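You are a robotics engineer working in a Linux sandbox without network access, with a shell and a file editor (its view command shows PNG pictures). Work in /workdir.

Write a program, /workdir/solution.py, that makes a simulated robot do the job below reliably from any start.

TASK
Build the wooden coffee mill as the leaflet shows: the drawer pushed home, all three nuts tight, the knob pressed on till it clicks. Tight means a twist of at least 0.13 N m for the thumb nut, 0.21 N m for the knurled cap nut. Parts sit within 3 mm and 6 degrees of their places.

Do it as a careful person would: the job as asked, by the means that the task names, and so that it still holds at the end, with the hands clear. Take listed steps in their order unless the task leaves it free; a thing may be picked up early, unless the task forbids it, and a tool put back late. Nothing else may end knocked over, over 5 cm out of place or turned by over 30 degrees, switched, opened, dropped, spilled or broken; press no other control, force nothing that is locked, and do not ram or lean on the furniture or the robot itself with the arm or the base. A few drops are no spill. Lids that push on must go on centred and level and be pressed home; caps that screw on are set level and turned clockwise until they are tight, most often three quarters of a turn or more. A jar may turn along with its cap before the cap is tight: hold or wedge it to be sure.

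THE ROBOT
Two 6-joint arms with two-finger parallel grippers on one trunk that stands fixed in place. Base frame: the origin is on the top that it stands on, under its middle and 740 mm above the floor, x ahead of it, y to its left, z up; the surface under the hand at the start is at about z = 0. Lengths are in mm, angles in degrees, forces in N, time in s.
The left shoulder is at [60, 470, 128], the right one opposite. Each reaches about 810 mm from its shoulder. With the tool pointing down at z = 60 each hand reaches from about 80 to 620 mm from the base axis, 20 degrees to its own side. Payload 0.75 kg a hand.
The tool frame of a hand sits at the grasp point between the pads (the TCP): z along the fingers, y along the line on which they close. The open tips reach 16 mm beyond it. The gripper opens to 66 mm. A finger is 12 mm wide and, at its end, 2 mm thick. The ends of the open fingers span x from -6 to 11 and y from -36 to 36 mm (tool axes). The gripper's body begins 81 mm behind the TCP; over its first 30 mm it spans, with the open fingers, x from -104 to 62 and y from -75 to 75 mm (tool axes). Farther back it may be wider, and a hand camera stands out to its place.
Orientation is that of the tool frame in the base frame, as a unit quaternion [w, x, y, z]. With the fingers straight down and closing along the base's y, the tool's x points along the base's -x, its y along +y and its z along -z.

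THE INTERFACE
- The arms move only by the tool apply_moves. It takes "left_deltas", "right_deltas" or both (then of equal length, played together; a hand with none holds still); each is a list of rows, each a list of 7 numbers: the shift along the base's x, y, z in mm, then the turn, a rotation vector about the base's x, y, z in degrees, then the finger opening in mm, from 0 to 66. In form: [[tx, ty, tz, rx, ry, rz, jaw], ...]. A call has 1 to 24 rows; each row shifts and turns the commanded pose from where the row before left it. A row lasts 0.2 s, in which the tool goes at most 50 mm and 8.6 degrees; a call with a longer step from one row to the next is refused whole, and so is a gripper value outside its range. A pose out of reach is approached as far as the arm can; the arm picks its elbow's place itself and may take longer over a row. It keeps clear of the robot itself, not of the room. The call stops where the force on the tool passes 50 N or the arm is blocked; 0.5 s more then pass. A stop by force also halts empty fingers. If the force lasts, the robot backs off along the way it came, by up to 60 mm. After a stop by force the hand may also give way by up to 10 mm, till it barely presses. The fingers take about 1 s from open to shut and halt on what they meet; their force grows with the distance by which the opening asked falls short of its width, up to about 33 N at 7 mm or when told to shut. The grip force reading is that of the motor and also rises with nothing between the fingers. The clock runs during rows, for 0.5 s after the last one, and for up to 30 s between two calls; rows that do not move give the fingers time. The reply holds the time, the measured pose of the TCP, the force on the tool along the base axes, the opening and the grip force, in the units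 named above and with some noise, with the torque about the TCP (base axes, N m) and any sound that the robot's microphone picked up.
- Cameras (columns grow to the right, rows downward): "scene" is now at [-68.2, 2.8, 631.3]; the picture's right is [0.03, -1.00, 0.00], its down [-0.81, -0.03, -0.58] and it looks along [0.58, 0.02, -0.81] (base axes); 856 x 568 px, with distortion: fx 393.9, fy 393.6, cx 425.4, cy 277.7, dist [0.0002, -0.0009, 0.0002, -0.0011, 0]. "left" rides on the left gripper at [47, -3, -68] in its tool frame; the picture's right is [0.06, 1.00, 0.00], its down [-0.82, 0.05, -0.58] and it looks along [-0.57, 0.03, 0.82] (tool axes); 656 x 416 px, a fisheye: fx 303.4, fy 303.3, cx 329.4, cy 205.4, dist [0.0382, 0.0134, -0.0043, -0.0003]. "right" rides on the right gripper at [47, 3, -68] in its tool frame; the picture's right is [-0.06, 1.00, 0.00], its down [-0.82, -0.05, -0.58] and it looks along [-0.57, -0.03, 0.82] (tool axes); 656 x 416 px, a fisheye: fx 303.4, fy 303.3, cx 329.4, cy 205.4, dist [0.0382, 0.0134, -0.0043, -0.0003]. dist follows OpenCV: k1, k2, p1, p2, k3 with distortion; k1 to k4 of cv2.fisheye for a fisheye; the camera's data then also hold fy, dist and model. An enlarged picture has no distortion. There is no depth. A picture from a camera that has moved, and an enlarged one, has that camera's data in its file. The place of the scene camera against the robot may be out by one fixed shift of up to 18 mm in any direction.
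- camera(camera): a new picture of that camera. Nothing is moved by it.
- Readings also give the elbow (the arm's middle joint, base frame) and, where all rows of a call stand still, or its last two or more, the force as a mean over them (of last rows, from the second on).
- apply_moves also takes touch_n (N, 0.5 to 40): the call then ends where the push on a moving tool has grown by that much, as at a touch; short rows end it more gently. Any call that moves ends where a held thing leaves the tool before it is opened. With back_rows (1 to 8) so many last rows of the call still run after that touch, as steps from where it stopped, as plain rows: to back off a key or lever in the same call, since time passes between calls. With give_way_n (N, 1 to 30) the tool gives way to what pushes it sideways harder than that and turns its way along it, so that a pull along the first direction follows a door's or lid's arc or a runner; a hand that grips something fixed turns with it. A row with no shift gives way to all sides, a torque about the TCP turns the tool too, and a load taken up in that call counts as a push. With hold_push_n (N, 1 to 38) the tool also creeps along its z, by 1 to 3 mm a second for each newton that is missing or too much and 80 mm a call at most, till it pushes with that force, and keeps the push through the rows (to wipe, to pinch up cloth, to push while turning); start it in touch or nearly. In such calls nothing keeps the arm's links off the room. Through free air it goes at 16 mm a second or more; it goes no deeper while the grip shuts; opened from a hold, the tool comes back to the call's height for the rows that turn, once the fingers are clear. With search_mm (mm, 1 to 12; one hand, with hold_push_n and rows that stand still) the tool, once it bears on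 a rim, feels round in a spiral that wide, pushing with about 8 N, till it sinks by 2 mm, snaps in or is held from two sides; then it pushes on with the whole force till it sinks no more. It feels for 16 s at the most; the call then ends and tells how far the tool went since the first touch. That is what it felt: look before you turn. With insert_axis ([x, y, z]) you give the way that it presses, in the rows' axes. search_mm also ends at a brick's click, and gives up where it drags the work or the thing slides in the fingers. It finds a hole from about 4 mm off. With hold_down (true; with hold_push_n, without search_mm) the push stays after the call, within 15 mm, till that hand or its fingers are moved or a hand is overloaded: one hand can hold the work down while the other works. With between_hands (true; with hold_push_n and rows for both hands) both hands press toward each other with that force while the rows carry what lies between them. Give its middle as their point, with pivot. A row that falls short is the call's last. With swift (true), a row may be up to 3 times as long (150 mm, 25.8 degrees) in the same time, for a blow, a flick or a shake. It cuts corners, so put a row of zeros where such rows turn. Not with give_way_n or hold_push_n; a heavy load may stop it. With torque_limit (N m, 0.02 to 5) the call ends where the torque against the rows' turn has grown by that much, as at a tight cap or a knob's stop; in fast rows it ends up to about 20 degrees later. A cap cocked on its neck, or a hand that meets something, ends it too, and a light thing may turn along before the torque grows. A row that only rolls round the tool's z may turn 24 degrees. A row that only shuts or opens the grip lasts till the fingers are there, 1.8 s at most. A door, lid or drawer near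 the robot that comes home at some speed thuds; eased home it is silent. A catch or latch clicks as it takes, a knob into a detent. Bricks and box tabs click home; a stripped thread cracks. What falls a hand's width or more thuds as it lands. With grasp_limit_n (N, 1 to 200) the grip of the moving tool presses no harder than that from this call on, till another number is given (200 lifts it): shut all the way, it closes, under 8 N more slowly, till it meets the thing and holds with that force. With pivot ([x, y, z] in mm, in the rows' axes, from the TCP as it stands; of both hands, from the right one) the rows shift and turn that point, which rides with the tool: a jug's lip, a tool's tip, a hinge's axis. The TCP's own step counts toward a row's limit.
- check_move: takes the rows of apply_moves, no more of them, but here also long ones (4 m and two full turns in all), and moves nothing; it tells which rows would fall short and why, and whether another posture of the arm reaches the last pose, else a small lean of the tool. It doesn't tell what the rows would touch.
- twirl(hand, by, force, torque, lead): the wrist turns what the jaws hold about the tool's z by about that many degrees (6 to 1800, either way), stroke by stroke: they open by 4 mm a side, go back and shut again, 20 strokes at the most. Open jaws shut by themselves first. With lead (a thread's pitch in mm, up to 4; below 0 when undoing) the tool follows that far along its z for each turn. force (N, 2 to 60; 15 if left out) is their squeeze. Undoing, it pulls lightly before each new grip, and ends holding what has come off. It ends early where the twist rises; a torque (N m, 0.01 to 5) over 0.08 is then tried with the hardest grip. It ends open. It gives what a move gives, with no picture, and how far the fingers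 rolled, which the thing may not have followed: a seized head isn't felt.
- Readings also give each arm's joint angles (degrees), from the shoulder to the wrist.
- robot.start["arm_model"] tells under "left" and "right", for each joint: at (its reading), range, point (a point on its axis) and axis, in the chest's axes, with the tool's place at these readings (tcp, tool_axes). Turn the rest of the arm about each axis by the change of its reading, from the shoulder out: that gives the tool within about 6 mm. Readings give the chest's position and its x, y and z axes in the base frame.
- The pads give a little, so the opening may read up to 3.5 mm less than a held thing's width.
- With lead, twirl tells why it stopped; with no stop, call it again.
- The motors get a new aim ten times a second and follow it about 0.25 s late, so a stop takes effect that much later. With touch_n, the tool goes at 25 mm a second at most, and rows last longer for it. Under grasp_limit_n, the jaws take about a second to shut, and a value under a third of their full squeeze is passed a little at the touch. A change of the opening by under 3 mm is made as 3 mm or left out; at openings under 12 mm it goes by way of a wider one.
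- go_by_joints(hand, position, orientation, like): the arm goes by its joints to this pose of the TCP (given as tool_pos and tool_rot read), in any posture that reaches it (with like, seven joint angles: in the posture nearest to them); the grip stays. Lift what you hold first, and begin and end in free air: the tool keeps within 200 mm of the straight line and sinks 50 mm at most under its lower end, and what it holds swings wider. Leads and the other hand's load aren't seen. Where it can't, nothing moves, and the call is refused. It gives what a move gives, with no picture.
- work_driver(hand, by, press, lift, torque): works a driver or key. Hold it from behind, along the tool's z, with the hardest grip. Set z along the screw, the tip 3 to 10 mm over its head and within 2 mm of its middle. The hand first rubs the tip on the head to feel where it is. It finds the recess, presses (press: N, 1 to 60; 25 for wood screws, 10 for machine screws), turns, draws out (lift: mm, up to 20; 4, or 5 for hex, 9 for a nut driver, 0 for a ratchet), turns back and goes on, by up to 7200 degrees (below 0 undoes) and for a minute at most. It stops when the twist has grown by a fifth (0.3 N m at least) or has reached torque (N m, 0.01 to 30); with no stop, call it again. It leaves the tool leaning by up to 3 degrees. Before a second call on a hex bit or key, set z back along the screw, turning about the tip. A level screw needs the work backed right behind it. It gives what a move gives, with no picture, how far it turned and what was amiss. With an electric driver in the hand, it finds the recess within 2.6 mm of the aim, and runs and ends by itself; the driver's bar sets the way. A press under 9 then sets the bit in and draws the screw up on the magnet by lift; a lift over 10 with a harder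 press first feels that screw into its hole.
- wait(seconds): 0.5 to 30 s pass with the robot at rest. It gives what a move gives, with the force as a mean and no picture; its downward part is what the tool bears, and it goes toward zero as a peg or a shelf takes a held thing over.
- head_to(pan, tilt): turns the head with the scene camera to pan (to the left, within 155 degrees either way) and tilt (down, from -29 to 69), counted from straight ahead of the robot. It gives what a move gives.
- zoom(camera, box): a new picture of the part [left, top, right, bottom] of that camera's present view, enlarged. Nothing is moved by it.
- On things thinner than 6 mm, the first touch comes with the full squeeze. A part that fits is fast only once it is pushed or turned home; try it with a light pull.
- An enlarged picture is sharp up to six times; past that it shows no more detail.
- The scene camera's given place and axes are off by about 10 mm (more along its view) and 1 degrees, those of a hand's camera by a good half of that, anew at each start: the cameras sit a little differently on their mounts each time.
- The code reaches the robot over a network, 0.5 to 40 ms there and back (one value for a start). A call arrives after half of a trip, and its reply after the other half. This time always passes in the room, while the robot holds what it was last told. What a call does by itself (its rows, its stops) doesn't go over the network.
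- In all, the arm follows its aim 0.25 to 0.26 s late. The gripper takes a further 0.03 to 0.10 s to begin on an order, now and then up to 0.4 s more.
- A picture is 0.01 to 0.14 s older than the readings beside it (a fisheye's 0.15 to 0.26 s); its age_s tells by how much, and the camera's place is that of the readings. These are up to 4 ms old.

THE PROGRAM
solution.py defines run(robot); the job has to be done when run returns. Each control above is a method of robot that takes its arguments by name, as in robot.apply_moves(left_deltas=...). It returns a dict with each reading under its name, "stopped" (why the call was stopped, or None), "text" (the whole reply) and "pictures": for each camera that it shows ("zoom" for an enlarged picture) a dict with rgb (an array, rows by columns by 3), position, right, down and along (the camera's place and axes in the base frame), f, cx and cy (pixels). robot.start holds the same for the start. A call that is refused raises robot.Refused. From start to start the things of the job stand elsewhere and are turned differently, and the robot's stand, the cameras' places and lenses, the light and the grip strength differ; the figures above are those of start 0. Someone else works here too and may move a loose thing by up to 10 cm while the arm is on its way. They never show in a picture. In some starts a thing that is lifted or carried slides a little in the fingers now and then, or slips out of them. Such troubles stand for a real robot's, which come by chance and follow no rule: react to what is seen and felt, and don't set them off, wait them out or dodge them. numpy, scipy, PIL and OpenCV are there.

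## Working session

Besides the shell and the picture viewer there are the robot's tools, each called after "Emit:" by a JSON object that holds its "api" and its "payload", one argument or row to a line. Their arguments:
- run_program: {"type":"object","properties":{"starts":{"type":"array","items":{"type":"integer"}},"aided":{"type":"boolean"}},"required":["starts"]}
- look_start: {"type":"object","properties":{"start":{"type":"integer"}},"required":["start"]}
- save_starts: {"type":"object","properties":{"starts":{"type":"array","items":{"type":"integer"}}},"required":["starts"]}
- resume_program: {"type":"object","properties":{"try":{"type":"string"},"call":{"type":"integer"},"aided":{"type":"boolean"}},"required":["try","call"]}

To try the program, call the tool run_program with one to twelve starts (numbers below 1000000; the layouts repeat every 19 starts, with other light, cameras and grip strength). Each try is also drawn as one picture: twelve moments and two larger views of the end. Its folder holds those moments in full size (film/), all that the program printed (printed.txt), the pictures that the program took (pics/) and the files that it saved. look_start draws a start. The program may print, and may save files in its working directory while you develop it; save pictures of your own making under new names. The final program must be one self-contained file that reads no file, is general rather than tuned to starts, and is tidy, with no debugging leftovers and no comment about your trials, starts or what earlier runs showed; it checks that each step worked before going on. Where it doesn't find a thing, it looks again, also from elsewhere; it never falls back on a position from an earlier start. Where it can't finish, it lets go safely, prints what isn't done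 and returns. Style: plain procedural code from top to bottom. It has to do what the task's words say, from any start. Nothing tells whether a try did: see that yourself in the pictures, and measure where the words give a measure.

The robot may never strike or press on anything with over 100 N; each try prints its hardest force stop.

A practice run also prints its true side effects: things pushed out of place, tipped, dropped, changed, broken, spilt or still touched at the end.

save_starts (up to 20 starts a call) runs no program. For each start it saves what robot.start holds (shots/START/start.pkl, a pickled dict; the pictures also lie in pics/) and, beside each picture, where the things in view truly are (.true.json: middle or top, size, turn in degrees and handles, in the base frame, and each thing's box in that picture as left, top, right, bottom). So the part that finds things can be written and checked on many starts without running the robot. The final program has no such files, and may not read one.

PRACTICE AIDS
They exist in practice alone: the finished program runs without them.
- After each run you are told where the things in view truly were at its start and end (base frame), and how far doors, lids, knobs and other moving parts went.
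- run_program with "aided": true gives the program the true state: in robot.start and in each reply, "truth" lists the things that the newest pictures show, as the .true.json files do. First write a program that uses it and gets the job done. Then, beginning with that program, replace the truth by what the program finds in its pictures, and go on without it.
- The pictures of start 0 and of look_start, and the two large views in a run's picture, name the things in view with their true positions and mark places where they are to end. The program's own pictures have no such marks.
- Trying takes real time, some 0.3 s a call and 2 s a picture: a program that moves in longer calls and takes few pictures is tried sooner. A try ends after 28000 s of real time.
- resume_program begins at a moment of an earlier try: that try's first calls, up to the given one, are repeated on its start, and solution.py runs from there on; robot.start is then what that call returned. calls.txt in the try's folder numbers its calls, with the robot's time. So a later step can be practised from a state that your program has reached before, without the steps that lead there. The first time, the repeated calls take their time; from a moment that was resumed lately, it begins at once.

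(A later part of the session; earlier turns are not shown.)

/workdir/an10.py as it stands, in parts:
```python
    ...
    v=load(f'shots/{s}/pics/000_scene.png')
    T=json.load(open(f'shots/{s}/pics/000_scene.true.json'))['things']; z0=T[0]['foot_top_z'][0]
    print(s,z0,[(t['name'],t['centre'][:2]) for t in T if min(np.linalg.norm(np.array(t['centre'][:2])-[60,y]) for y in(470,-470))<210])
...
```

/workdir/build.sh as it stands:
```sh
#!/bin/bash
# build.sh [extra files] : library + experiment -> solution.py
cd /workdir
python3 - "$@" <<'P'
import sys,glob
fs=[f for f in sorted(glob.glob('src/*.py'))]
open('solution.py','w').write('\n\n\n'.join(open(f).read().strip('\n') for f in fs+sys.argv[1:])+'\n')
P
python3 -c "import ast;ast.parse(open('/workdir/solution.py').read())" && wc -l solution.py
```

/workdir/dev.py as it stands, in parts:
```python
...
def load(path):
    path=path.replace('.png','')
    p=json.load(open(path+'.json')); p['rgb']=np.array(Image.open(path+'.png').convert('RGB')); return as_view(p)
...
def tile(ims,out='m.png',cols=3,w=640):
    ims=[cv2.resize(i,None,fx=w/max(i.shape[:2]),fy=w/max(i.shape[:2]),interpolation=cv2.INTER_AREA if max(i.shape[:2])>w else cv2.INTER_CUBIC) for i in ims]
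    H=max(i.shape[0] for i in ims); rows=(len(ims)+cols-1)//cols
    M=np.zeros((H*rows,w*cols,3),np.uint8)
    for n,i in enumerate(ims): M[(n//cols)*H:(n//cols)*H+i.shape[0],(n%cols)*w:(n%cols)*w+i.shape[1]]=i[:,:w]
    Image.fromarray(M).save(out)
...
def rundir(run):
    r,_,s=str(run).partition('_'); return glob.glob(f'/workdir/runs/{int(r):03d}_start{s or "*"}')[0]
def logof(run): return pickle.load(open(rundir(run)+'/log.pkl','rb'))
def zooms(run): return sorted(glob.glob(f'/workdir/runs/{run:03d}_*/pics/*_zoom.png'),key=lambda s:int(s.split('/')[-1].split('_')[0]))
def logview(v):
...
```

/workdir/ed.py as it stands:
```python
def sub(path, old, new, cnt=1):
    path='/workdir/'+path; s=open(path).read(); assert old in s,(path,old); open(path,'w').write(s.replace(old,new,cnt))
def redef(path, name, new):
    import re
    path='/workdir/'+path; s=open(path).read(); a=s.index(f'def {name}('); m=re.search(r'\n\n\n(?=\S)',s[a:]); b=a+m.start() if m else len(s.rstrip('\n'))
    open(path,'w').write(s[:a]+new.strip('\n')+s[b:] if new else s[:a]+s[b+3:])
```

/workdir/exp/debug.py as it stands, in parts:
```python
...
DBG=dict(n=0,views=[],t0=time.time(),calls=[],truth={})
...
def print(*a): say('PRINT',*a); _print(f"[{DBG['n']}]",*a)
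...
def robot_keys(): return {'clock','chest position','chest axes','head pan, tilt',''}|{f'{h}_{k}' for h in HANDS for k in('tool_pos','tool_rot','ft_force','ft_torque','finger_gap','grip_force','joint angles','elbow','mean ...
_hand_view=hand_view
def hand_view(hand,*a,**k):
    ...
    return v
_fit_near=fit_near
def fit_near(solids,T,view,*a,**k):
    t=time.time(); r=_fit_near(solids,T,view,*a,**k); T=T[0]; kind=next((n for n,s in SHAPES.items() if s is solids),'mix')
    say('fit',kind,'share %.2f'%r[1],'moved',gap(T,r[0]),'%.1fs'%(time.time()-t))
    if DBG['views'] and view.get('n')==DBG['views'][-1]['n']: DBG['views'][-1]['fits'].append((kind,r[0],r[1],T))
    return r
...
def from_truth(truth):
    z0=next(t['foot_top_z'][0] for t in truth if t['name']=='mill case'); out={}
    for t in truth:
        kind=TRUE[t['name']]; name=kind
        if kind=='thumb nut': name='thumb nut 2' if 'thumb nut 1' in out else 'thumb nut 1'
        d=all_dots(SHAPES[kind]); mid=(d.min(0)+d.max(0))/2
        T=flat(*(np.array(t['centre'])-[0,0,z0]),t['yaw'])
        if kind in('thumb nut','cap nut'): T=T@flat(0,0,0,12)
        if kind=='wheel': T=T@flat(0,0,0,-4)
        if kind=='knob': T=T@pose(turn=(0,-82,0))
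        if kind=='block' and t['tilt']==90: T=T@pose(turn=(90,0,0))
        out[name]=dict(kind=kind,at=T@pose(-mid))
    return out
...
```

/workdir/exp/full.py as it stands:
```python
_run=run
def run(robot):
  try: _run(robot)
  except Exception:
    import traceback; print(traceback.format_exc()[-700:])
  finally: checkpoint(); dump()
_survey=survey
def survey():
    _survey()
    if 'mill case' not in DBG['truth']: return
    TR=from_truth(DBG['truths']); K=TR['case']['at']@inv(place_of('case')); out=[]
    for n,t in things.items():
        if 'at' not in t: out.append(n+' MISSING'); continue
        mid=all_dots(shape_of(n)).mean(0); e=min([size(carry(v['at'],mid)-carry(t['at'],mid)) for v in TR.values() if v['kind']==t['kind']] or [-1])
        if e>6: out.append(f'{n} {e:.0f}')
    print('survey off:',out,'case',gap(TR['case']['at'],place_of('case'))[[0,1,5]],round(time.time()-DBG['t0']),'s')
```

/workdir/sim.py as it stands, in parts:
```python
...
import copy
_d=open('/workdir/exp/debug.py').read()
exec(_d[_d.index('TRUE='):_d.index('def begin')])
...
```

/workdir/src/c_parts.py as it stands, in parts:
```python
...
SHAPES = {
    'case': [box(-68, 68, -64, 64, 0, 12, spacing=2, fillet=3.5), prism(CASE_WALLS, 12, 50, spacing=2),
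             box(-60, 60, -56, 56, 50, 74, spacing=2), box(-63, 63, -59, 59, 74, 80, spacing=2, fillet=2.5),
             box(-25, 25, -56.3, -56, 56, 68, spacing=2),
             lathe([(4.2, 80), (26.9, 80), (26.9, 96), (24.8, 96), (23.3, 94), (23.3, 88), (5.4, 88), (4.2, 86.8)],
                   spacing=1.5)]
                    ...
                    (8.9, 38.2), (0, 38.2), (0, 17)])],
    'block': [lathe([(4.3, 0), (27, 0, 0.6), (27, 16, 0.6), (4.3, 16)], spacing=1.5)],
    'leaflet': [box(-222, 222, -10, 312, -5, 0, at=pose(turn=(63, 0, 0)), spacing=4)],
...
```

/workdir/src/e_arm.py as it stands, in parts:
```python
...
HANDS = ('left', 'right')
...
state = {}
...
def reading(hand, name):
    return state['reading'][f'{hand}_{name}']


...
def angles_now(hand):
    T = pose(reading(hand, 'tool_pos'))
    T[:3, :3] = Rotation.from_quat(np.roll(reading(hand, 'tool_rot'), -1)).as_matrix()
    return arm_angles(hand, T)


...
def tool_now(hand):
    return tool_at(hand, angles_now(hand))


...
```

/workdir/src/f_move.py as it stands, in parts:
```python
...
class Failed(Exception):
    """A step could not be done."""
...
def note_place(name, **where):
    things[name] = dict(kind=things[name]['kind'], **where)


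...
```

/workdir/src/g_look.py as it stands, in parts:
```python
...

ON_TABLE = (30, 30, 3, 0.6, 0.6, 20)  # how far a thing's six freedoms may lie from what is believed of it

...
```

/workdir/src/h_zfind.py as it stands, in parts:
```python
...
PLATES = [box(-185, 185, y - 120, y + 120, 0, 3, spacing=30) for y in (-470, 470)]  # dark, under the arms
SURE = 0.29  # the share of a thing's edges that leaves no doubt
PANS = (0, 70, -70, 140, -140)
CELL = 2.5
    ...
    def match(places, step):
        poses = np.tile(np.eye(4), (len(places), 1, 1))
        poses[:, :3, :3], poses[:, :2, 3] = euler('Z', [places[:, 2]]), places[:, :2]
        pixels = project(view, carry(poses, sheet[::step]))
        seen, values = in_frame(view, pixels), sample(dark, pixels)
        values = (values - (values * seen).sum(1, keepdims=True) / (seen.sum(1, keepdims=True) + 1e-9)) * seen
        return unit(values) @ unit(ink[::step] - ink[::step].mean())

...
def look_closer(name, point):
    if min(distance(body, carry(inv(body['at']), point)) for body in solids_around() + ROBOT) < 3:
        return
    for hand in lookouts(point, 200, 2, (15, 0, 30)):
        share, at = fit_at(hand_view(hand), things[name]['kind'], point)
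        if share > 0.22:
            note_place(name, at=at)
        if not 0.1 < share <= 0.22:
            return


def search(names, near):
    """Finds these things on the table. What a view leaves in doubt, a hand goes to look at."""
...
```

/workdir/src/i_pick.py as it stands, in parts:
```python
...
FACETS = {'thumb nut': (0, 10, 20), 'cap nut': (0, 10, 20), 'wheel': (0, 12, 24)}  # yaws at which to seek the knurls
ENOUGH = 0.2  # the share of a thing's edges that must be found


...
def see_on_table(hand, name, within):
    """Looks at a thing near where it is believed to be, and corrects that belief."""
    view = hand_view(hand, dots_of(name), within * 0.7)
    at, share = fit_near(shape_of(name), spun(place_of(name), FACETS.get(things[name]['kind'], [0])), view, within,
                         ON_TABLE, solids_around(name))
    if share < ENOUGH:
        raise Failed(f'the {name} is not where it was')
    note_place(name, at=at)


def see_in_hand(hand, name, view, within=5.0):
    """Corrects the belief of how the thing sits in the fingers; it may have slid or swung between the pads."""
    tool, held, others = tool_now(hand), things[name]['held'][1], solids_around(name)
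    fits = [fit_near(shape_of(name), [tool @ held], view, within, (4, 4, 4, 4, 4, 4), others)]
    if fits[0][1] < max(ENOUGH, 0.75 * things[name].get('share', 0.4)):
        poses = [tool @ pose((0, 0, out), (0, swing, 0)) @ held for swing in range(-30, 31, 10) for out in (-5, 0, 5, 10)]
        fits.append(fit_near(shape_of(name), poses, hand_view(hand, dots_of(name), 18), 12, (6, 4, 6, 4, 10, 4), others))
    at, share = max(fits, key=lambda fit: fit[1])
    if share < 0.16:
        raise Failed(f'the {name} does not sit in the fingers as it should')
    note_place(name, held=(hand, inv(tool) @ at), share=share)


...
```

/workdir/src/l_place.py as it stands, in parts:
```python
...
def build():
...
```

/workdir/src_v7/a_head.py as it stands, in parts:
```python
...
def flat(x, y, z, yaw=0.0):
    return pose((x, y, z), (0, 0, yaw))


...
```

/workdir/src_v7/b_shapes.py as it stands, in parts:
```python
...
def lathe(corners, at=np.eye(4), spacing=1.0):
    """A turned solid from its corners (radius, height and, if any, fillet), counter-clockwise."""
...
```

View /workdir/m.png

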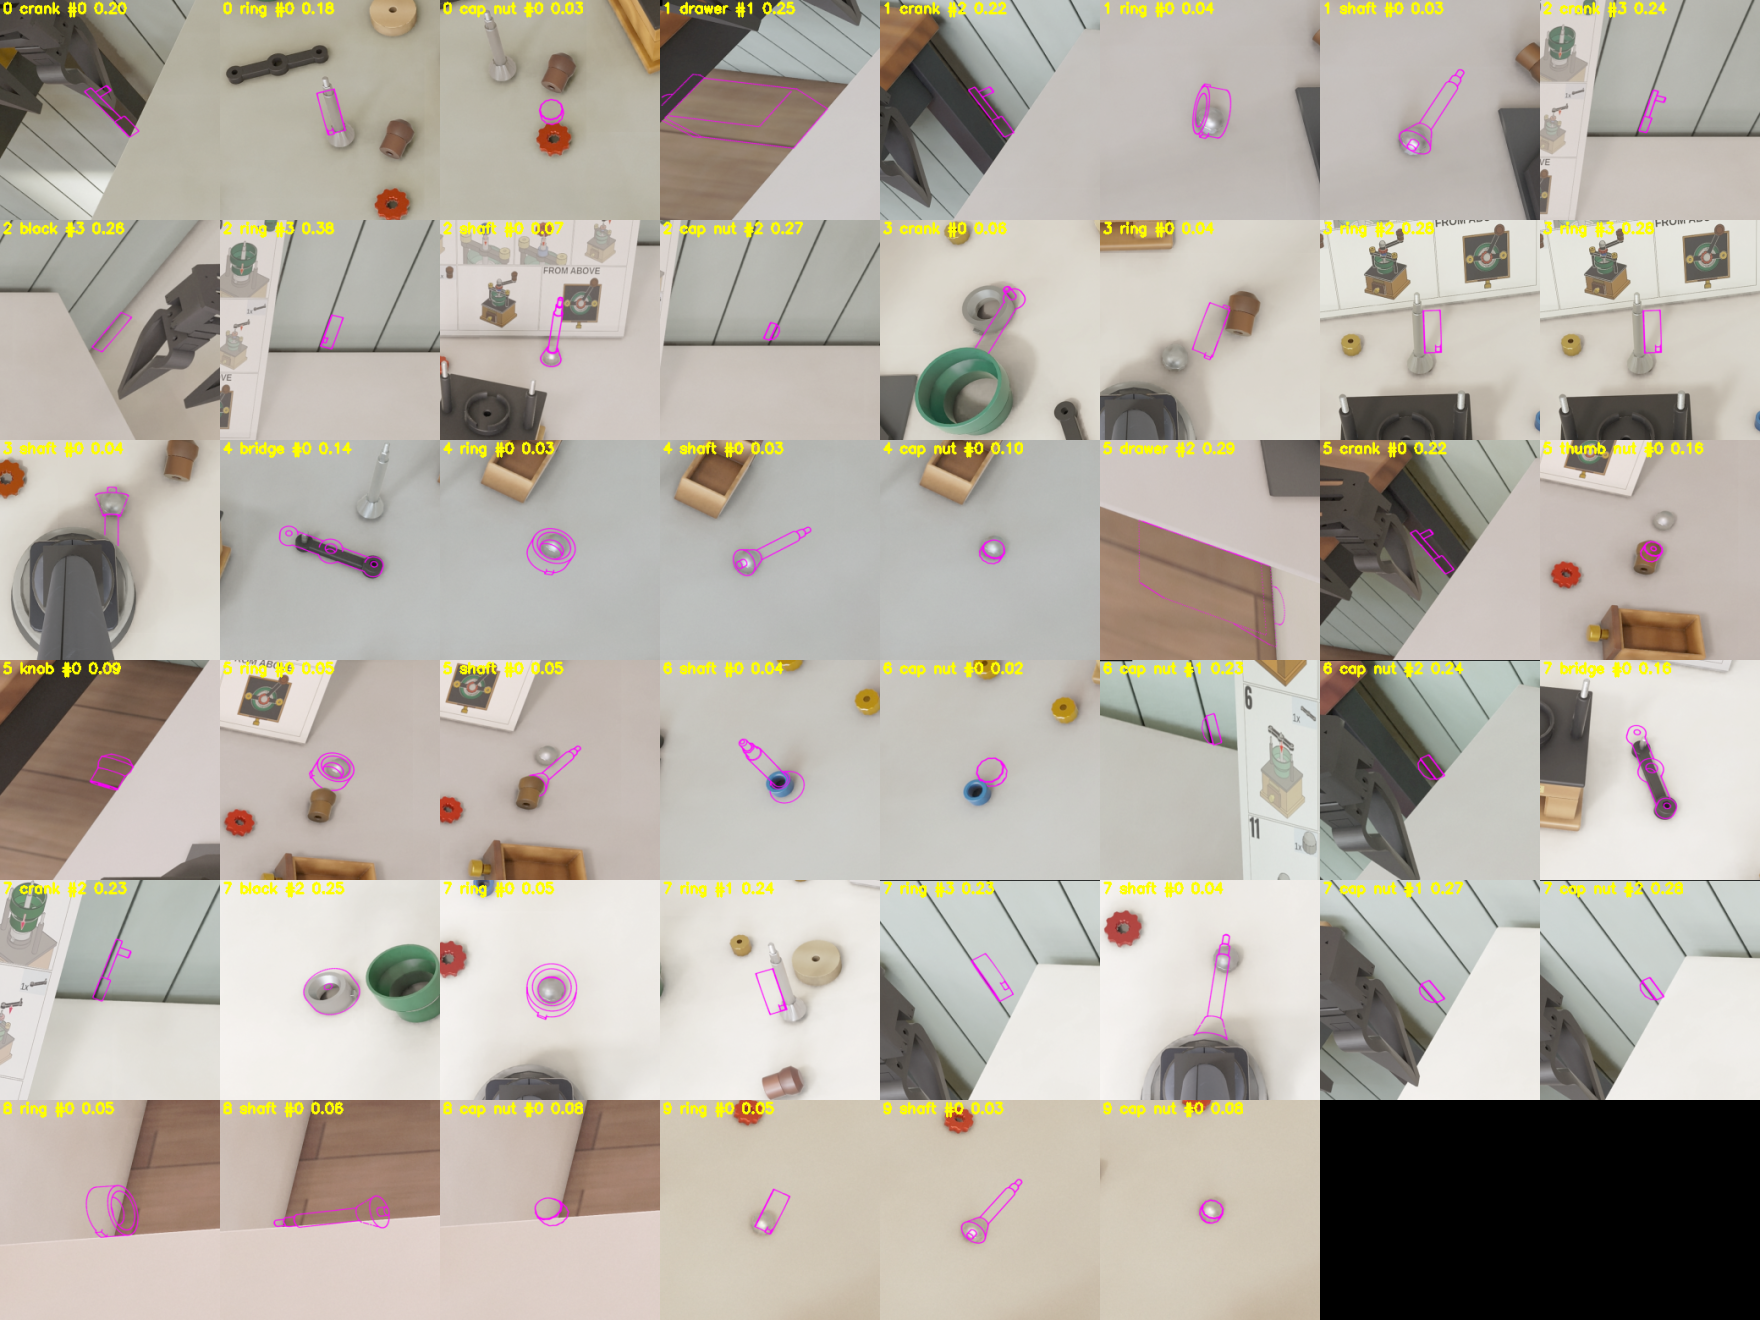

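```bash
cd /workdir && python3 - <<'E'
from ed import *
p='exp/debug.py'
s=open(p).read()
a=s.index('_hand_view=hand_view'); b=s.index('_fit_near=fit_near')
s=s[:a]+'''def keep(v,hand):
    if 'n' in v: return v
    v['n']=DBG['n']; v['hand']=hand; hand=hand if hand in HANDS else 'left'
    DBG['views'].append(dict({k:v[k] for k in('at','f','centre','fisheye','n','hand')},jpg=cv2.imencode('.jpg',v['rgb'],[1,97,cv2.IMWRITE_JPEG_SAMPLING_FACTOR,cv2.IMWRITE_JPEG_SAMPLING_FACTOR_444])[1],q=angles_now(hand),tool=tool_now(hand),gap=reading(hand,'finger_gap'),things=copy.deepcopy(things),fits=[]))
    return v
_hand_view=hand_view
def hand_view(hand,*a,**k): return keep(_hand_view(hand,*a,**k),hand)
_zoom_in=zoom_in
def zoom_in(w,*a,**k): return keep(_zoom_in(w,*a,**k),w['camera'])
_fit_among=fit_among
def fit_among(solids,T,view,*a,**k):
    r=_fit_among(solids,T,view,*a,**k); kind=next((n for n,s in SHAPES.items() if s[0] is solids[0]),'mix')
    for v in DBG['views'][-3:]:
        if view.get('n')==v['n']: v['fits'].append((kind,r[0],r[1],T[0]))
    return r
'''+s[b:]
s=s.replace("""    if DBG['views'] and view.get('n')==DBG['views'][-1]['n']: DBG['views'][-1]['fits'].append((kind,r[0],r[1],T))""","""    for v in DBG['views'][-3:]:
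        if view.get('n')==v['n']: v['fits'].append((kind,r[0],r[1],T))""")
open(p,'w').write(s)
E
ls runs/030_start13/pics | wc -l; ls runs/030_start13/pics | sed -n '55,75p' | tr '\n' ' '; grep -c "zoom\|camera" <(head -96 runs/030_start13/calls.txt); head -3 runs/030_start13/calls.txt; df -h . | tail -1; du -sh runs
```

```text
290
066_scene.json 066_scene.png 068_scene.json 068_scene.png 070_scene.json 070_scene.png 072_scene.json 072_scene.png 074_scene.json 074_scene.png 075_zoom.json 075_zoom.png 076_zoom.json 076_zoom.png 077_zoom.json 077_zoom.png 078_zoom.json 078_zoom.png 079_zoom.json 079_zoom.png 080_zoom.json 61
1 1.0 s zoom
2 2.0 s zoom
3 2.9 s go_by_joints
/dev/vda        252G  6.2G   75G   8% /
4.6G	runs
```

```bash
cd /workdir && rm -rf runs/0[01]*/pics runs/0[012]*/film && python3 - <<'E'
exec(open('dev.py').read())
d='runs/030_start13'; calls=[l.split() for l in open(d+'/calls.txt')]; z=[int(c[0]) for c in calls if c[-1]=='zoom']
fs=sorted(glob.glob(d+'/pics/*_zoom.png'),key=lambda s:int(s.split('/')[-1].split('_')[0])); print(len(z),len(fs))
tile([np.array(Image.open(fs[z.index(n)]).convert('RGB')) for n in (96,99,105,109)],cols=4,w=450)
E
```

```text
107 107
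```

View /workdir/m.png

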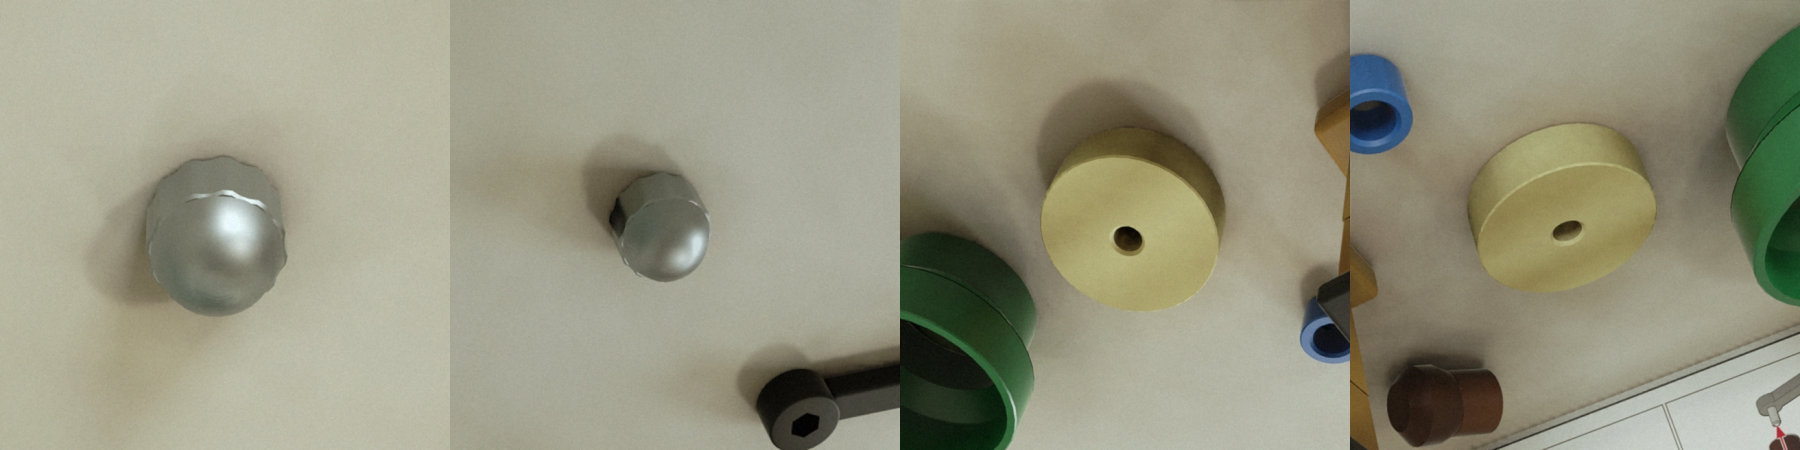

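```bash
cd /workdir && python3 - <<'E'
import json
for s in (0,1,2,5,9,13): print([ (t.get('size'),t.get('foot_top_z')) for t in json.load(open(f'shots/{s}/pics/000_scene.true.json'))['things'] if 'block' in t['name']])
exec(open('dev.py').read())
d='runs/030_start13'; calls=[l.split() for l in open(d+'/calls.txt')]; z=[int(c[0]) for c in calls if c[-1]=='zoom']
fs=sorted(glob.glob(d+'/pics/*_zoom.png'),key=lambda s:int(s.split('/')[-1].split('_')[0])); L=logof('30_13'); state.update(L['state'])
for r,h in ((27,16),(28,16),(29,16),(30,16),(28,17)):
  out=[]
  for n in (105,109):
    V=load(fs[z.index(n)]); V['at']=[v for v in L['views'] if v['n']==n-1][0]['at']
    S=[lathe([(4.4,0),(r,0,.5),(r,h,.5),(5.2,h),(4.4,h-.8)],spacing=1.5)]
    T,s=fit_near(S,[flat(433,-19,0)],V,15,(30,30,10,2,2,5)); out.append((T[:3,3],round(s,2)))
  print(r,h,out)
E
```

```text
[([54.0, 54.0, 16.0], [0.0, 16.0])]
[([54.0, 54.0, 16.0], [-5.0, 11.0])]
[([54.0, 54.0, 16.0], [-5.0, 11.0])]
[([54.0, 54.0, 16.0], [-6.0, 48.0])]
[([54.0, 54.0, 16.0], [-2.0, 52.0])]
[([54.0, 54.0, 16.0], [-6.0, 10.0])]
27 16 [(array([433.41, -20.39,   5.97]), np.float64(0.28)), (array([425.38, -15.96,   5.57]), np.float64(0.21))]
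28 16 [(array([432.02, -16.17,   0.04]), np.float64(0.27)), (array([430.57, -17.08,   1.02]), np.float64(0.24))]
29 16 [(array([430.21, -11.46,  -6.67]), np.float64(0.26)), (array([439.79, -19.72,  -6.55]), np.float64(0.25))]
30 16 [(array([428.33,  -6.81, -13.34]), np.float64(0.24)), (array([447.17, -21.7 , -12.82]), np.float64(0.23))]
28 17 [(array([431.24, -14.74,  -2.82]), np.float64(0.29)), (array([431.55, -17.41,  -0.59]), np.float64(0.21))]
```

```bash
cd /workdir && python3 - <<'E'
from ed import *
sub('src/c_parts.py',"[(4.3, 0), (27, 0, 0.6), (27, 16, 0.6), (4.3, 16)]","[(4.4, 0), (27.8, 0, 0.5), (27.8, 16, 0.5), (4.4, 16)]")
p='src/h_zfind.py'
sub(p,"""        if share > 0.22:
            note_place(name, at=at)
        if not 0.1 < share <= 0.22:""","""        if share > FAIR:
            note_place(name, at=at)
        if not FAIR / 2 < share <= FAIR:""")
sub(p,"SURE = 0.29  # the share of a thing's edges that leaves no doubt\n","")
sub('src/i_pick.py',"ENOUGH = 0.2  # the share of a thing's edges that must be found\n","")
sub('src/i_pick.py',"""    if share < ENOUGH:
        raise Failed(f'the {name} is not where""","""    if share < FAIR:
        raise Failed(f'the {name} is not where""")
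sub('src/i_pick.py',"share < 0.16","share < FAIR")
sub('src/g_look.py',"ON_TABLE = (","FAIR, ENOUGH, SURE = 0.155, 0.2, 0.29  # shares of a thing's edges found in a picture\nON_TABLE = (")
E
./build.sh exp/debug.py exp/full.py && python3 chk.py
```

```text
2347 solution.py
unused ['finger_solids', 'finger_screen', 'Image', 'begin', 'restore', 'again']
```

Emit:
{"api": "run_program", "payload": {
  "starts": [0,2,4,14],
  "aided": true
}}

```text
start 0: the program ran to its end; ended at 1427 s after 918 calls; force stops 0; side effects: none; picture: runs/031_start0/film.png
truly, at the start (base frame, mm): mill case middle [362.0, -84.0, 78.0], turned 114.0 degrees; burr shaft middle [281.0, 112.0, 56.0], turned 138.0 degrees; ring burr middle [194.0, 269.0, 9.0], turned 91.0 degrees; mill hopper middle [511.0, 220.0, 25.0], turned -118.0 degrees; bearing bridge middle [380.0, 194.0, 5.0], turned 107.0 degrees; nylon collar middle [343.0, -357.0, 6.0], turned -111.0 degrees; notched wheel middle [197.0, 53.0, 4.0], turned 173.0 degrees; mill crank middle [176.0, -228.0, 12.0], turned 77.0 degrees; mill drawer middle [504.0, -402.0, 20.0], turned -108.0 degrees; thumb nut middle [388.0, 295.0, 6.0], turned 55.0 degrees; thumb nut middle [515.0, -85.0, 6.0], turned -132.0 degrees; knurled cap nut middle [487.0, -142.0, 9.0], turned 137.0 degrees; crank knob middle [272.0, 50.0, 14.0], turned 156.0 degrees; shaft block middle [452.0, 61.0, 8.0], turned -92.0 degrees; leaflet middle [660.0, -91.0, 132.0], turned -93.0 degrees
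truly, at the end (base frame, mm): mill case middle [150.0, -58.0, 78.0], turned 81.0 degrees; burr shaft middle [150.0, -58.0, 136.0], turned 139.0 degrees; ring burr middle [150.0, -58.0, 97.0], turned 81.0 degrees; mill hopper middle [150.0, -58.0, 105.0], turned -178.0 degrees; bearing bridge middle [150.0, -58.0, 141.0], turned 81.0 degrees; nylon collar middle [150.0, -58.0, 152.0], turned -52.0 degrees; notched wheel middle [150.0, -58.0, 163.0], turned 156.0 degrees; mill crank middle [120.0, -33.0, 181.0], turned 140.0 degrees; thumb nut middle [142.0, -107.0, 152.0], turned -60.0 degrees; thumb nut middle [157.0, -9.0, 152.0], turned 105.0 degrees; knurled cap nut middle [150.0, -58.0, 191.0], turned -81.0 degrees; crank knob middle [89.0, -7.0, 197.0], turned 119.0 degrees
[80] survey off: ['leaflet 11', 'drawer 8', 'hopper 7', 'collar 7', 'thumb nut 1 6', 'thumb nut 2 7', 'block 6'] case [-1.2  -4.62 -0.76] 172 s
[106] Trying again, as the drawer is not where it was.
[918] real time 1958 {'camera': (99, 95), 'apply_moves': (602, 1415), 'zoom': (176, 187), 'head_to': (5, 5), 'go_by_joints': (36, 65)} began 09:53:27

start 2: the program ran to its end; ended at 1592 s after 1068 calls; force stops 0; side effects: none; picture: runs/031_start2/film.png
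truly, at the start (base frame, mm): mill case middle [353.0, 4.0, 73.0], turned -104.0 degrees; burr shaft middle [165.0, 131.0, 50.0], turned -166.0 degrees; ring burr middle [410.0, 223.0, 4.0], turned 71.0 degrees; mill hopper middle [357.0, 414.0, 20.0], turned 90.0 degrees; bearing bridge middle [154.0, -39.0, 0.0], turned 97.0 degrees; nylon collar middle [210.0, 58.0, 1.0], turned -100.0 degrees; notched wheel middle [513.0, 77.0, -1.0], turned -146.0 degrees; mill crank middle [339.0, -300.0, 7.0], turned 158.0 degrees; mill drawer middle [103.0, -203.0, 15.0], turned -112.0 degrees; thumb nut middle [534.0, 230.0, 1.0], turned 40.0 degrees; thumb nut middle [348.0, 243.0, 1.0], turned -163.0 degrees; knurled cap nut middle [534.0, -91.0, 4.0], turned -149.0 degrees; crank knob middle [231.0, -362.0, 9.0], turned -105.0 degrees; shaft block middle [431.0, 149.0, 3.0], turned -88.0 degrees; leaflet middle [671.0, 9.0, 127.0], turned -89.0 degrees
truly, at the end (base frame, mm): mill case middle [320.0, 107.0, 73.0], turned -160.0 degrees; burr shaft middle [320.0, 106.0, 131.0], turned -164.0 degrees; ring burr middle [320.0, 107.0, 92.0], turned -160.0 degrees; mill hopper middle [321.0, 107.0, 100.0], turned 145.0 degrees; bearing bridge middle [320.0, 107.0, 136.0], turned -160.0 degrees; nylon collar middle [320.0, 106.0, 147.0], turned 46.0 degrees; notched wheel middle [320.0, 106.0, 158.0], turned -148.0 degrees; mill crank middle [314.0, 67.0, 176.0], turned -99.0 degrees; mill drawer middle [311.0, 130.0, 27.0], turned -159.0 degrees; thumb nut middle [273.0, 90.0, 147.0], turned 136.0 degrees; thumb nut middle [367.0, 125.0, 147.0], turned -31.0 degrees; knurled cap nut middle [320.0, 105.0, 186.0], turned -52.0 degrees; crank knob middle [308.0, 26.0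, 191.0], turned -85.0 degrees; shaft block middle [431.0, 149.0, 3.0], turned -88.0 degrees
[80] survey off: ['leaflet 6'] case [-0.87  0.75  0.43] 177 s
[87] Trying again, as the fingers do not get round the case.
[187] Trying again, as the drawer is not home.
[319] Trying again, as the ring does not go on.
[417] Trying again, as the ring does not go on.
[1068] real time 2088 {'go_by_joints': (48, 73), 'head_to': (5, 5), 'apply_moves': (707, 1491), 'camera': (116, 113), 'zoom': (192, 196)} began 09:53:26

start 4: the program ran to its end; ended at 942 s after 576 calls; force stops 0; side effects: none; picture: runs/031_start4/film.png
truly, at the start (base frame, mm): mill case middle [283.0, 98.0, 70.0], turned -109.0 degrees; burr shaft middle [378.0, -143.0, 48.0], turned 95.0 degrees; ring burr middle [350.0, 287.0, 2.0], turned -151.0 degrees; mill hopper middle [502.0, 252.0, 17.0], turned 163.0 degrees; bearing bridge middle [88.0, 93.0, -3.0], turned -30.0 degrees; nylon collar middle [143.0, -343.0, -1.0], turned -37.0 degrees; notched wheel middle [94.0, -219.0, -3.0], turned -13.0 degrees; mill crank middle [316.0, -104.0, 5.0], turned 66.0 degrees; mill drawer middle [459.0, -283.0, 12.0], turned 57.0 degrees; thumb nut middle [512.0, 99.0, -1.0], turned -123.0 degrees; thumb nut middle [267.0, 303.0, -1.0], turned 131.0 degrees; knurled cap nut middle [330.0, -296.0, 2.0], turned -113.0 degrees; crank knob middle [156.0, -136.0, 6.0], turned 92.0 degrees; shaft block middle [443.0, 166.0, 0.0], turned -97.0 degrees; leaflet middle [657.0, 39.0, 125.0], turned -97.0 degrees
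truly, at the end (base frame, mm): mill case middle [165.0, -16.0, 70.0], turned -178.0 degrees; burr shaft middle [165.0, -16.0, 128.0], turned 2.0 degrees; ring burr middle [164.0, -16.0, 90.0], turned 2.0 degrees; mill hopper middle [165.0, -17.0, 97.0], turned 2.0 degrees; bearing bridge middle [164.0, -16.0, 133.0], turned -179.0 degrees; nylon collar middle [143.0, -343.0, -1.0], turned -37.0 degrees; notched wheel middle [94.0, -219.0, -3.0], turned -13.0 degrees; mill crank middle [316.0, -104.0, 5.0], turned 67.0 degrees; mill drawer middle [163.0, 8.0, 24.0], turned -178.0 degrees; thumb nut middle [512.0, 99.0, -1.0], turned -123.0 degrees; thumb nut middle [215.0, -15.0, 144.0], turned 87.0 degrees; knurled cap nut middle [330.0, -296.0, 2.0], turned -113.0 degrees; crank knob middle [180.0, -213.0, 6.0], turned 93.0 degrees; shaft block middle [443.0, 166.0, 0.0], turned -97.0 degrees
[73] survey off: ['drawer 7'] case [ 2.48 -1.16  0.22] 160 s
[278] Trying again, as the ring does not go on.
[493] Trying again, as the case is not where it was.
[543] Trying again, as the case is not where it was.
[551] Trying again, as the case is nowhere to be seen.
[559] Trying again, as the case is nowhere to be seen.
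[567] Trying again, as the case is nowhere to be seen.
[575] Stopped: the case is nowhere to be seen. Not done: thumb nut 1, thumb nut 2, collar, wheel, crank, cap nut, knob
[576] real time 1192 {'apply_moves': (359, 762), 'zoom': (116, 127), 'camera': (75, 74), 'go_by_joints': (21, 25), 'head_to': (5, 5)} began 09:53:27

start 14: the program ran to its end; ended at 283 s after 156 calls; force stops 0; side effects: none; picture: runs/031_start14/film.png
truly, at the start (base frame, mm): mill case middle [214.0, 66.0, 72.0], turned -75.0 degrees; burr shaft middle [98.0, -50.0, 49.0], turned 147.0 degrees; ring burr middle [118.0, 252.0, 3.0], turned -175.0 degrees; mill hopper middle [257.0, 430.0, 19.0], turned 29.0 degrees; bearing bridge middle [3.0, 295.0, -1.0], turned -108.0 degrees; nylon collar middle [194.0, -265.0, 0.0], turned -140.0 degrees; notched wheel middle [225.0, -68.0, -2.0], turned 125.0 degrees; mill crank middle [308.0, -78.0, 6.0], turned 123.0 degrees; mill drawer middle [70.0, -158.0, 14.0], turned -102.0 degrees; thumb nut middle [163.0, 184.0, 0.0], turned -161.0 degrees; thumb nut middle [210.0, 268.0, 0.0], turned 146.0 degrees; knurled cap nut middle [344.0, -230.0, 3.0], turned 150.0 degrees; crank knob middle [102.0, 168.0, 8.0], turned 176.0 degrees; shaft block middle [285.0, 201.0, 2.0], turned -79.0 degrees; leaflet middle [522.0, 135.0, 126.0], turned -73.0 degrees
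truly, at the end (base frame, mm): mill case middle [221.0, 62.0, 72.0], turned -17.0 degrees; burr shaft middle [98.0, -50.0, 49.0], turned 147.0 degrees; ring burr middle [118.0, 252.0, 3.0], turned -175.0 degrees; mill hopper middle [257.0, 430.0, 19.0], turned 29.0 degrees; bearing bridge middle [3.0, 295.0, -1.0], turned -108.0 degrees; nylon collar middle [194.0, -265.0, 0.0], turned -140.0 degrees; notched wheel middle [410.0, -147.0, -2.0], turned 20.0 degrees; mill crank middle [308.0, -78.0, 6.0], turned 123.0 degrees; mill drawer middle [70.0, -158.0, 14.0], turned -102.0 degrees; thumb nut middle [163.0, 184.0, 0.0], turned -161.0 degrees; thumb nut middle [210.0, 268.0, 0.0], turned 146.0 degrees; knurled cap nut middle [344.0, -230.0, 3.0], turned 150.0 degrees; crank knob middle [102.0, 168.0, 8.0], turned 176.0 degrees; shaft block middle [285.0, 201.0, 2.0], turned -79.0 degrees; leaflet middle [522.0, 135.0, 126.0], turned -73.0 degrees
[71] survey off: ['leaflet 12', 'drawer 6', 'hopper 6', 'crank 6', 'wheel 7', 'collar 8', 'thumb nut 2 6', 'shaft 6', 'block 7'] case [-4.78 -2.53 -0.6 ] 163 s
[112] Trying again, as the case has not followed the hand all the way.
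[135] Trying again, as no grip brings the drawer into the mill.
[139] Trying again, as no grip brings the drawer into the mill.
[143] Trying again, as no grip brings the drawer into the mill.
[147] Trying again, as no grip brings the drawer into the mill.
[151] Trying again, as no grip brings the drawer into the mill.
[155] Stopped: no grip brings the drawer into the mill. Not done: drawer, shaft, ring, hopper, bridge, thumb nut 1, thumb nut 2, collar, wheel, crank, cap nut, knob
[156] real time 338 {'zoom': (50, 64), 'go_by_joints': (6, 4), 'apply_moves': (82, 156), 'camera': (14, 16), 'head_to': (4, 5)} began 09:53:28
```

View /workdir/runs/031_start2/film.png

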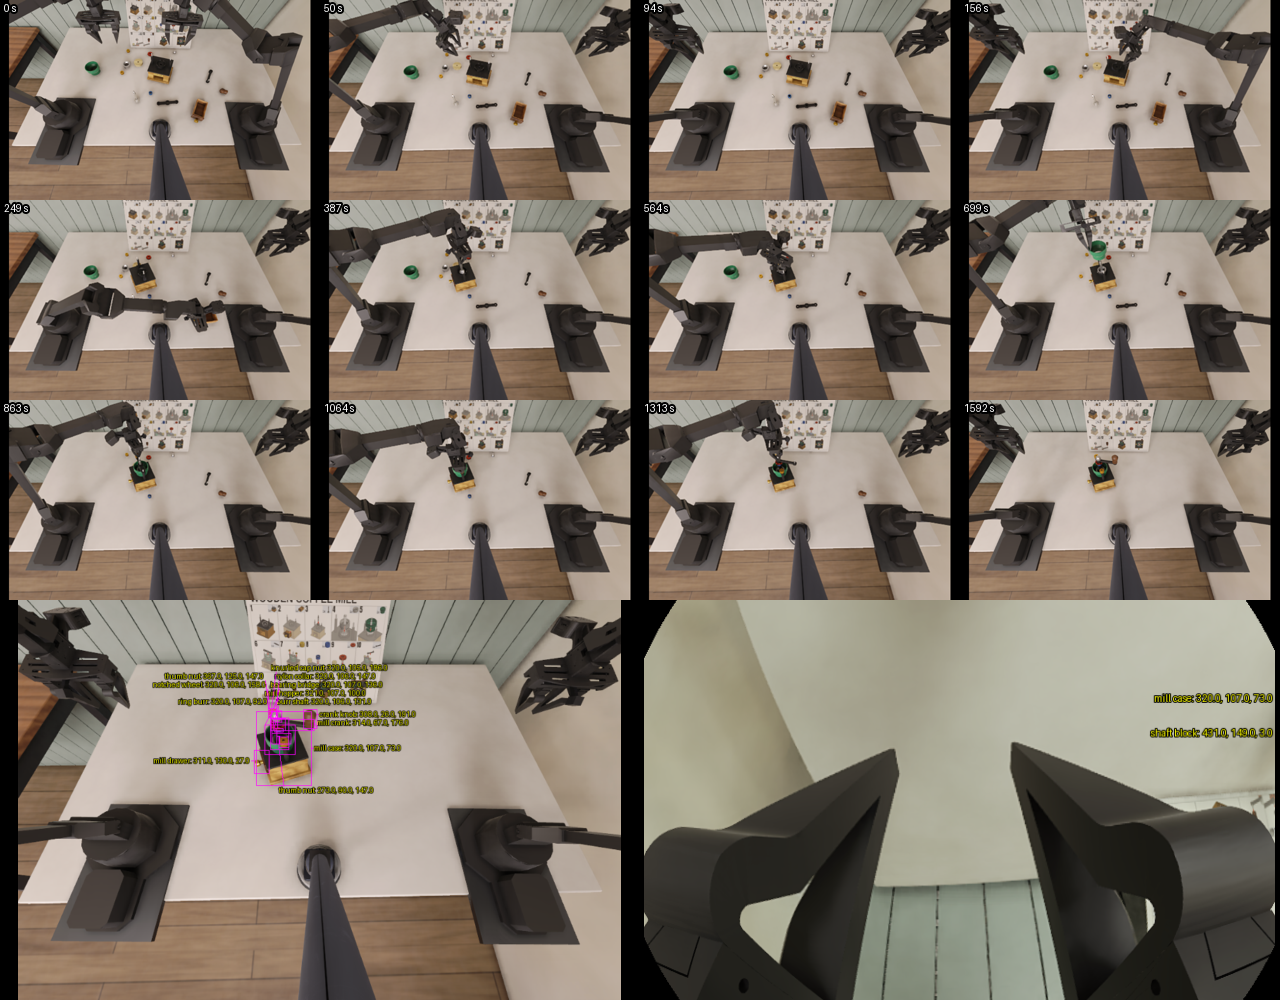

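```bash
cd /workdir
cat > lg.py <<'E'
# lg.py run_start from to [regex] : compact log lines
import sys,glob,re
r,_,s=sys.argv[1].partition('_'); a,b=int(sys.argv[2]),int(sys.argv[3]); pat=sys.argv[4] if len(sys.argv)>4 else '.'
for d in sorted(glob.glob(f'/workdir/runs/{int(r):03d}_start{s or "*"}')):
  if not s: print('==',d.split('start')[1])
  for l in open(d+'/log.txt'):
    m=re.match(r'\[(\d+)\]',l)
    if m and a<=int(m[1])<=b and re.search(pat,l):
        l=re.sub(r'\[([-\d. e+]+ [-\d. e+]*)\]',lambda m:'['+' '.join(('%.1f'%float(x)).replace('.0','').replace('0.','.',abs(float(x))<.95) if abs(float(x))<20 else '%.0f'%float(x) for x in m[1].split())+']',l)
        print(re.sub(' +',' ',l.strip())[:200])
E
python3 lg.py 31_2 0 2000 'SEAT|rel \[|twists|pressed|contact|crank 0|=====|bar |STOPPED|PRINT|slide|aside'
```

```text
[80] PRINT survey off: ['leaflet 6'] case [-.9 .8 .4] 177 s
[80] slide [315 105] -163.5737650955502 3.4171043113554314 ['right']
[87] PRINT Trying again, as the fingers do not get round the case.
[91] slide [315 105] -164.57528006004947 3.5752510406320215 ['left']
[130] ===== drawer 5.646984494795852 left pitch 30.0
[187] SEAT drawer 0.47 [-.7 -7.1 -.4 .1 -.3 -.9]
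[187] PRINT Trying again, as the drawer is not home.
[196] SEAT drawer 0.47 [-.8 -6.9 -.6 .2 -.1 -.8]
[212] SEAT drawer 0.49 [.4 .2 -.1 -.1 -.1 -.1]
[212] ===== shaft 0.00023061721765128425 left pitch 0.0
[240] rel [0 -.2 .4 -.1 .1 .2]
[247] SEAT shaft 0.4 [.1 -0 .3 .1 -.2 -.1]
[247] ===== ring 3.5196863348974397 left pitch 15.0
[276] rel [.9 -1.7 7.5 -.5 -.4 -.9]
[294] rel [.9 -1.4 7.5 -.4 -.5 -.2]
[318] rel [1 -.9 7.2 .1 -.3 -.6]
[319] PRINT Trying again, as the ring does not go on.
[337] SEAT ring 0.02 [0 0 12.2 .3 -.2 1.4]
[340] SEAT ring 0.1 [0 .4 6.1 -.2 -1.2 2.2]
[344] SEAT ring 0.07 [.1 -.3 5.6 -1.6 1.9 3]
[347] SEAT ring 0.06 [.3 .1 6.2 -1.8 -.8 -.9]
[351] ===== ring 3.160019257842703 left pitch 15.0
[380] rel [1.4 -.9 5.8 -.9 -.3 .8]
[398] rel [.6 -1.5 5.8 -.6 -.1 .7]
[416] rel [.7 -1.5 5.7 -.6 0 .5]
[417] PRINT Trying again, as the ring does not go on.
[432] ===== ring 3.2110850399261475 left pitch 15.0
[463] rel [-.4 -.3 .6 .3 .2 .2]
[470] SEAT ring 0.65 [.6 -.4 .4 -.2 -0 -.3]
[470] ===== hopper 2.7418006807368775 left pitch 30.0
[502] rel [.1 -.4 1.1 -.3 -.5 -0]
[509] SEAT hopper 0.62 [.1 .1 1 0 -0 -1.9]
[509] ===== bridge 0.08616616264664159 left pitch 0.0
[540] rel [-.4 -.5 .1 .5 .4 -0]
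[547] SEAT bridge 0.48 [.2 .4 -.7 .6 0 -.5]
[547] ===== thumb nut 1 0.4905000385626097 left pitch 0.0
[577] rel [-.1 .5 6.3 -.1 0 -0] held [-1.9 .2 16.7] 179.80894573900065
[628] STOPPED apply_moves stopped in row 12 (left hand): the torque grew by the amount asked; the commanded pose is now the measured one
[641] twists [0 .2 .4]
[648] SEAT thumb nut 1 0.49 [-.2 -.2 -.5 .3 -.2 18.9]
[648] ===== thumb nut 2 0.4470601692007664 left pitch 0.0
[680] rel [-.2 .7 5.4 -.5 -.2 -0] held [-.6 .2 15.8] 179.27029534099015
[723] STOPPED apply_moves stopped in row 14 (left hand): the torque grew by the amount asked; the commanded pose is now the measured one
[736] twists [0 .3 .4]
[743] SEAT thumb nut 2 0.45 [-0 -1.1 .5 .4 -.1 6]
[743] ===== collar 0.7129367248036085 left pitch 15.0
[771] rel [-.7 .1 -.1 -.3 .1 -0]
[778] SEAT collar 0.6 [-.3 -.7 .2 -.2 .6 .1]
[778] ===== wheel 0.5886812835738715 left pitch 15.0
[806] rel [-.1 -.1 2.1 -.1 .8 -0]
[813] SEAT wheel 0.39 [-0 .1 -.2 -.3 .5 18.4]
[813] ===== crank 7.324405548513835 right pitch 30.0
[843] rel [-.3 .6 .7 -.2 .1 1]
[850] SEAT crank 0.61 [-.1 .4 .4 .1 4.8 2]
[870] ===== cap nut 0.0002612776890560603 left pitch 0.0
[898] rel [.7 .4 5.9 .3 .4 0] held [2.5 .2 19.1] 179.24901170247898
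[902] bar 6.251660047894359 [89 36 81 -89 53 -28] 70.00000000000001
[954] STOPPED apply_moves stopped in row 14 (left hand): the torque grew by the amount asked; the commanded pose is now the measured one
[968] twists [0 .1 .3 .3 .3 .4 .5]
[977] crank 0.4828042480785588 -142.6403142489118 16.973674734526693
[980] SEAT cap nut 0.39 [.5 .3 -1 -.1 .7 -1.5]
[980] ===== knob 4.403599825831117 right pitch 45.0
[1006] rel [.8 .3 .9 -0 .2 0]
[1012] crank 0.39640303413756595 -143.13576446641156 16.504529280361254
[1025] crank 0.44142773711519084 155.33310138332976 -45.08412766546834
[1037] contact [-.8 -.3 .5 -.8 -.4 -.1]
[1041] pressed 16 [-.5 -.1 -1.5 .3 .1 0]
[1047] crank 0.47992764531997684 154.44091301881346 -45.85816510589183
[1061] crank 0.5026397010711664 -99.14460586493232 60.53759690095333
[1064] SEAT knob 0.18 [1 -1.7 -1.2 1.6 2.5 1.1]
[1067] SEAT knob 0.49 [1.3 -.8 -.4 .4 1.4 2.5]
[1068] PRINT real time 2088 {'go_by_joints': (48, 73), 'head_to': (5, 5), 'apply_moves': (707, 1491), 'camera': (116, 113), 'zoom': (192, 196)} began 09:53:26
```

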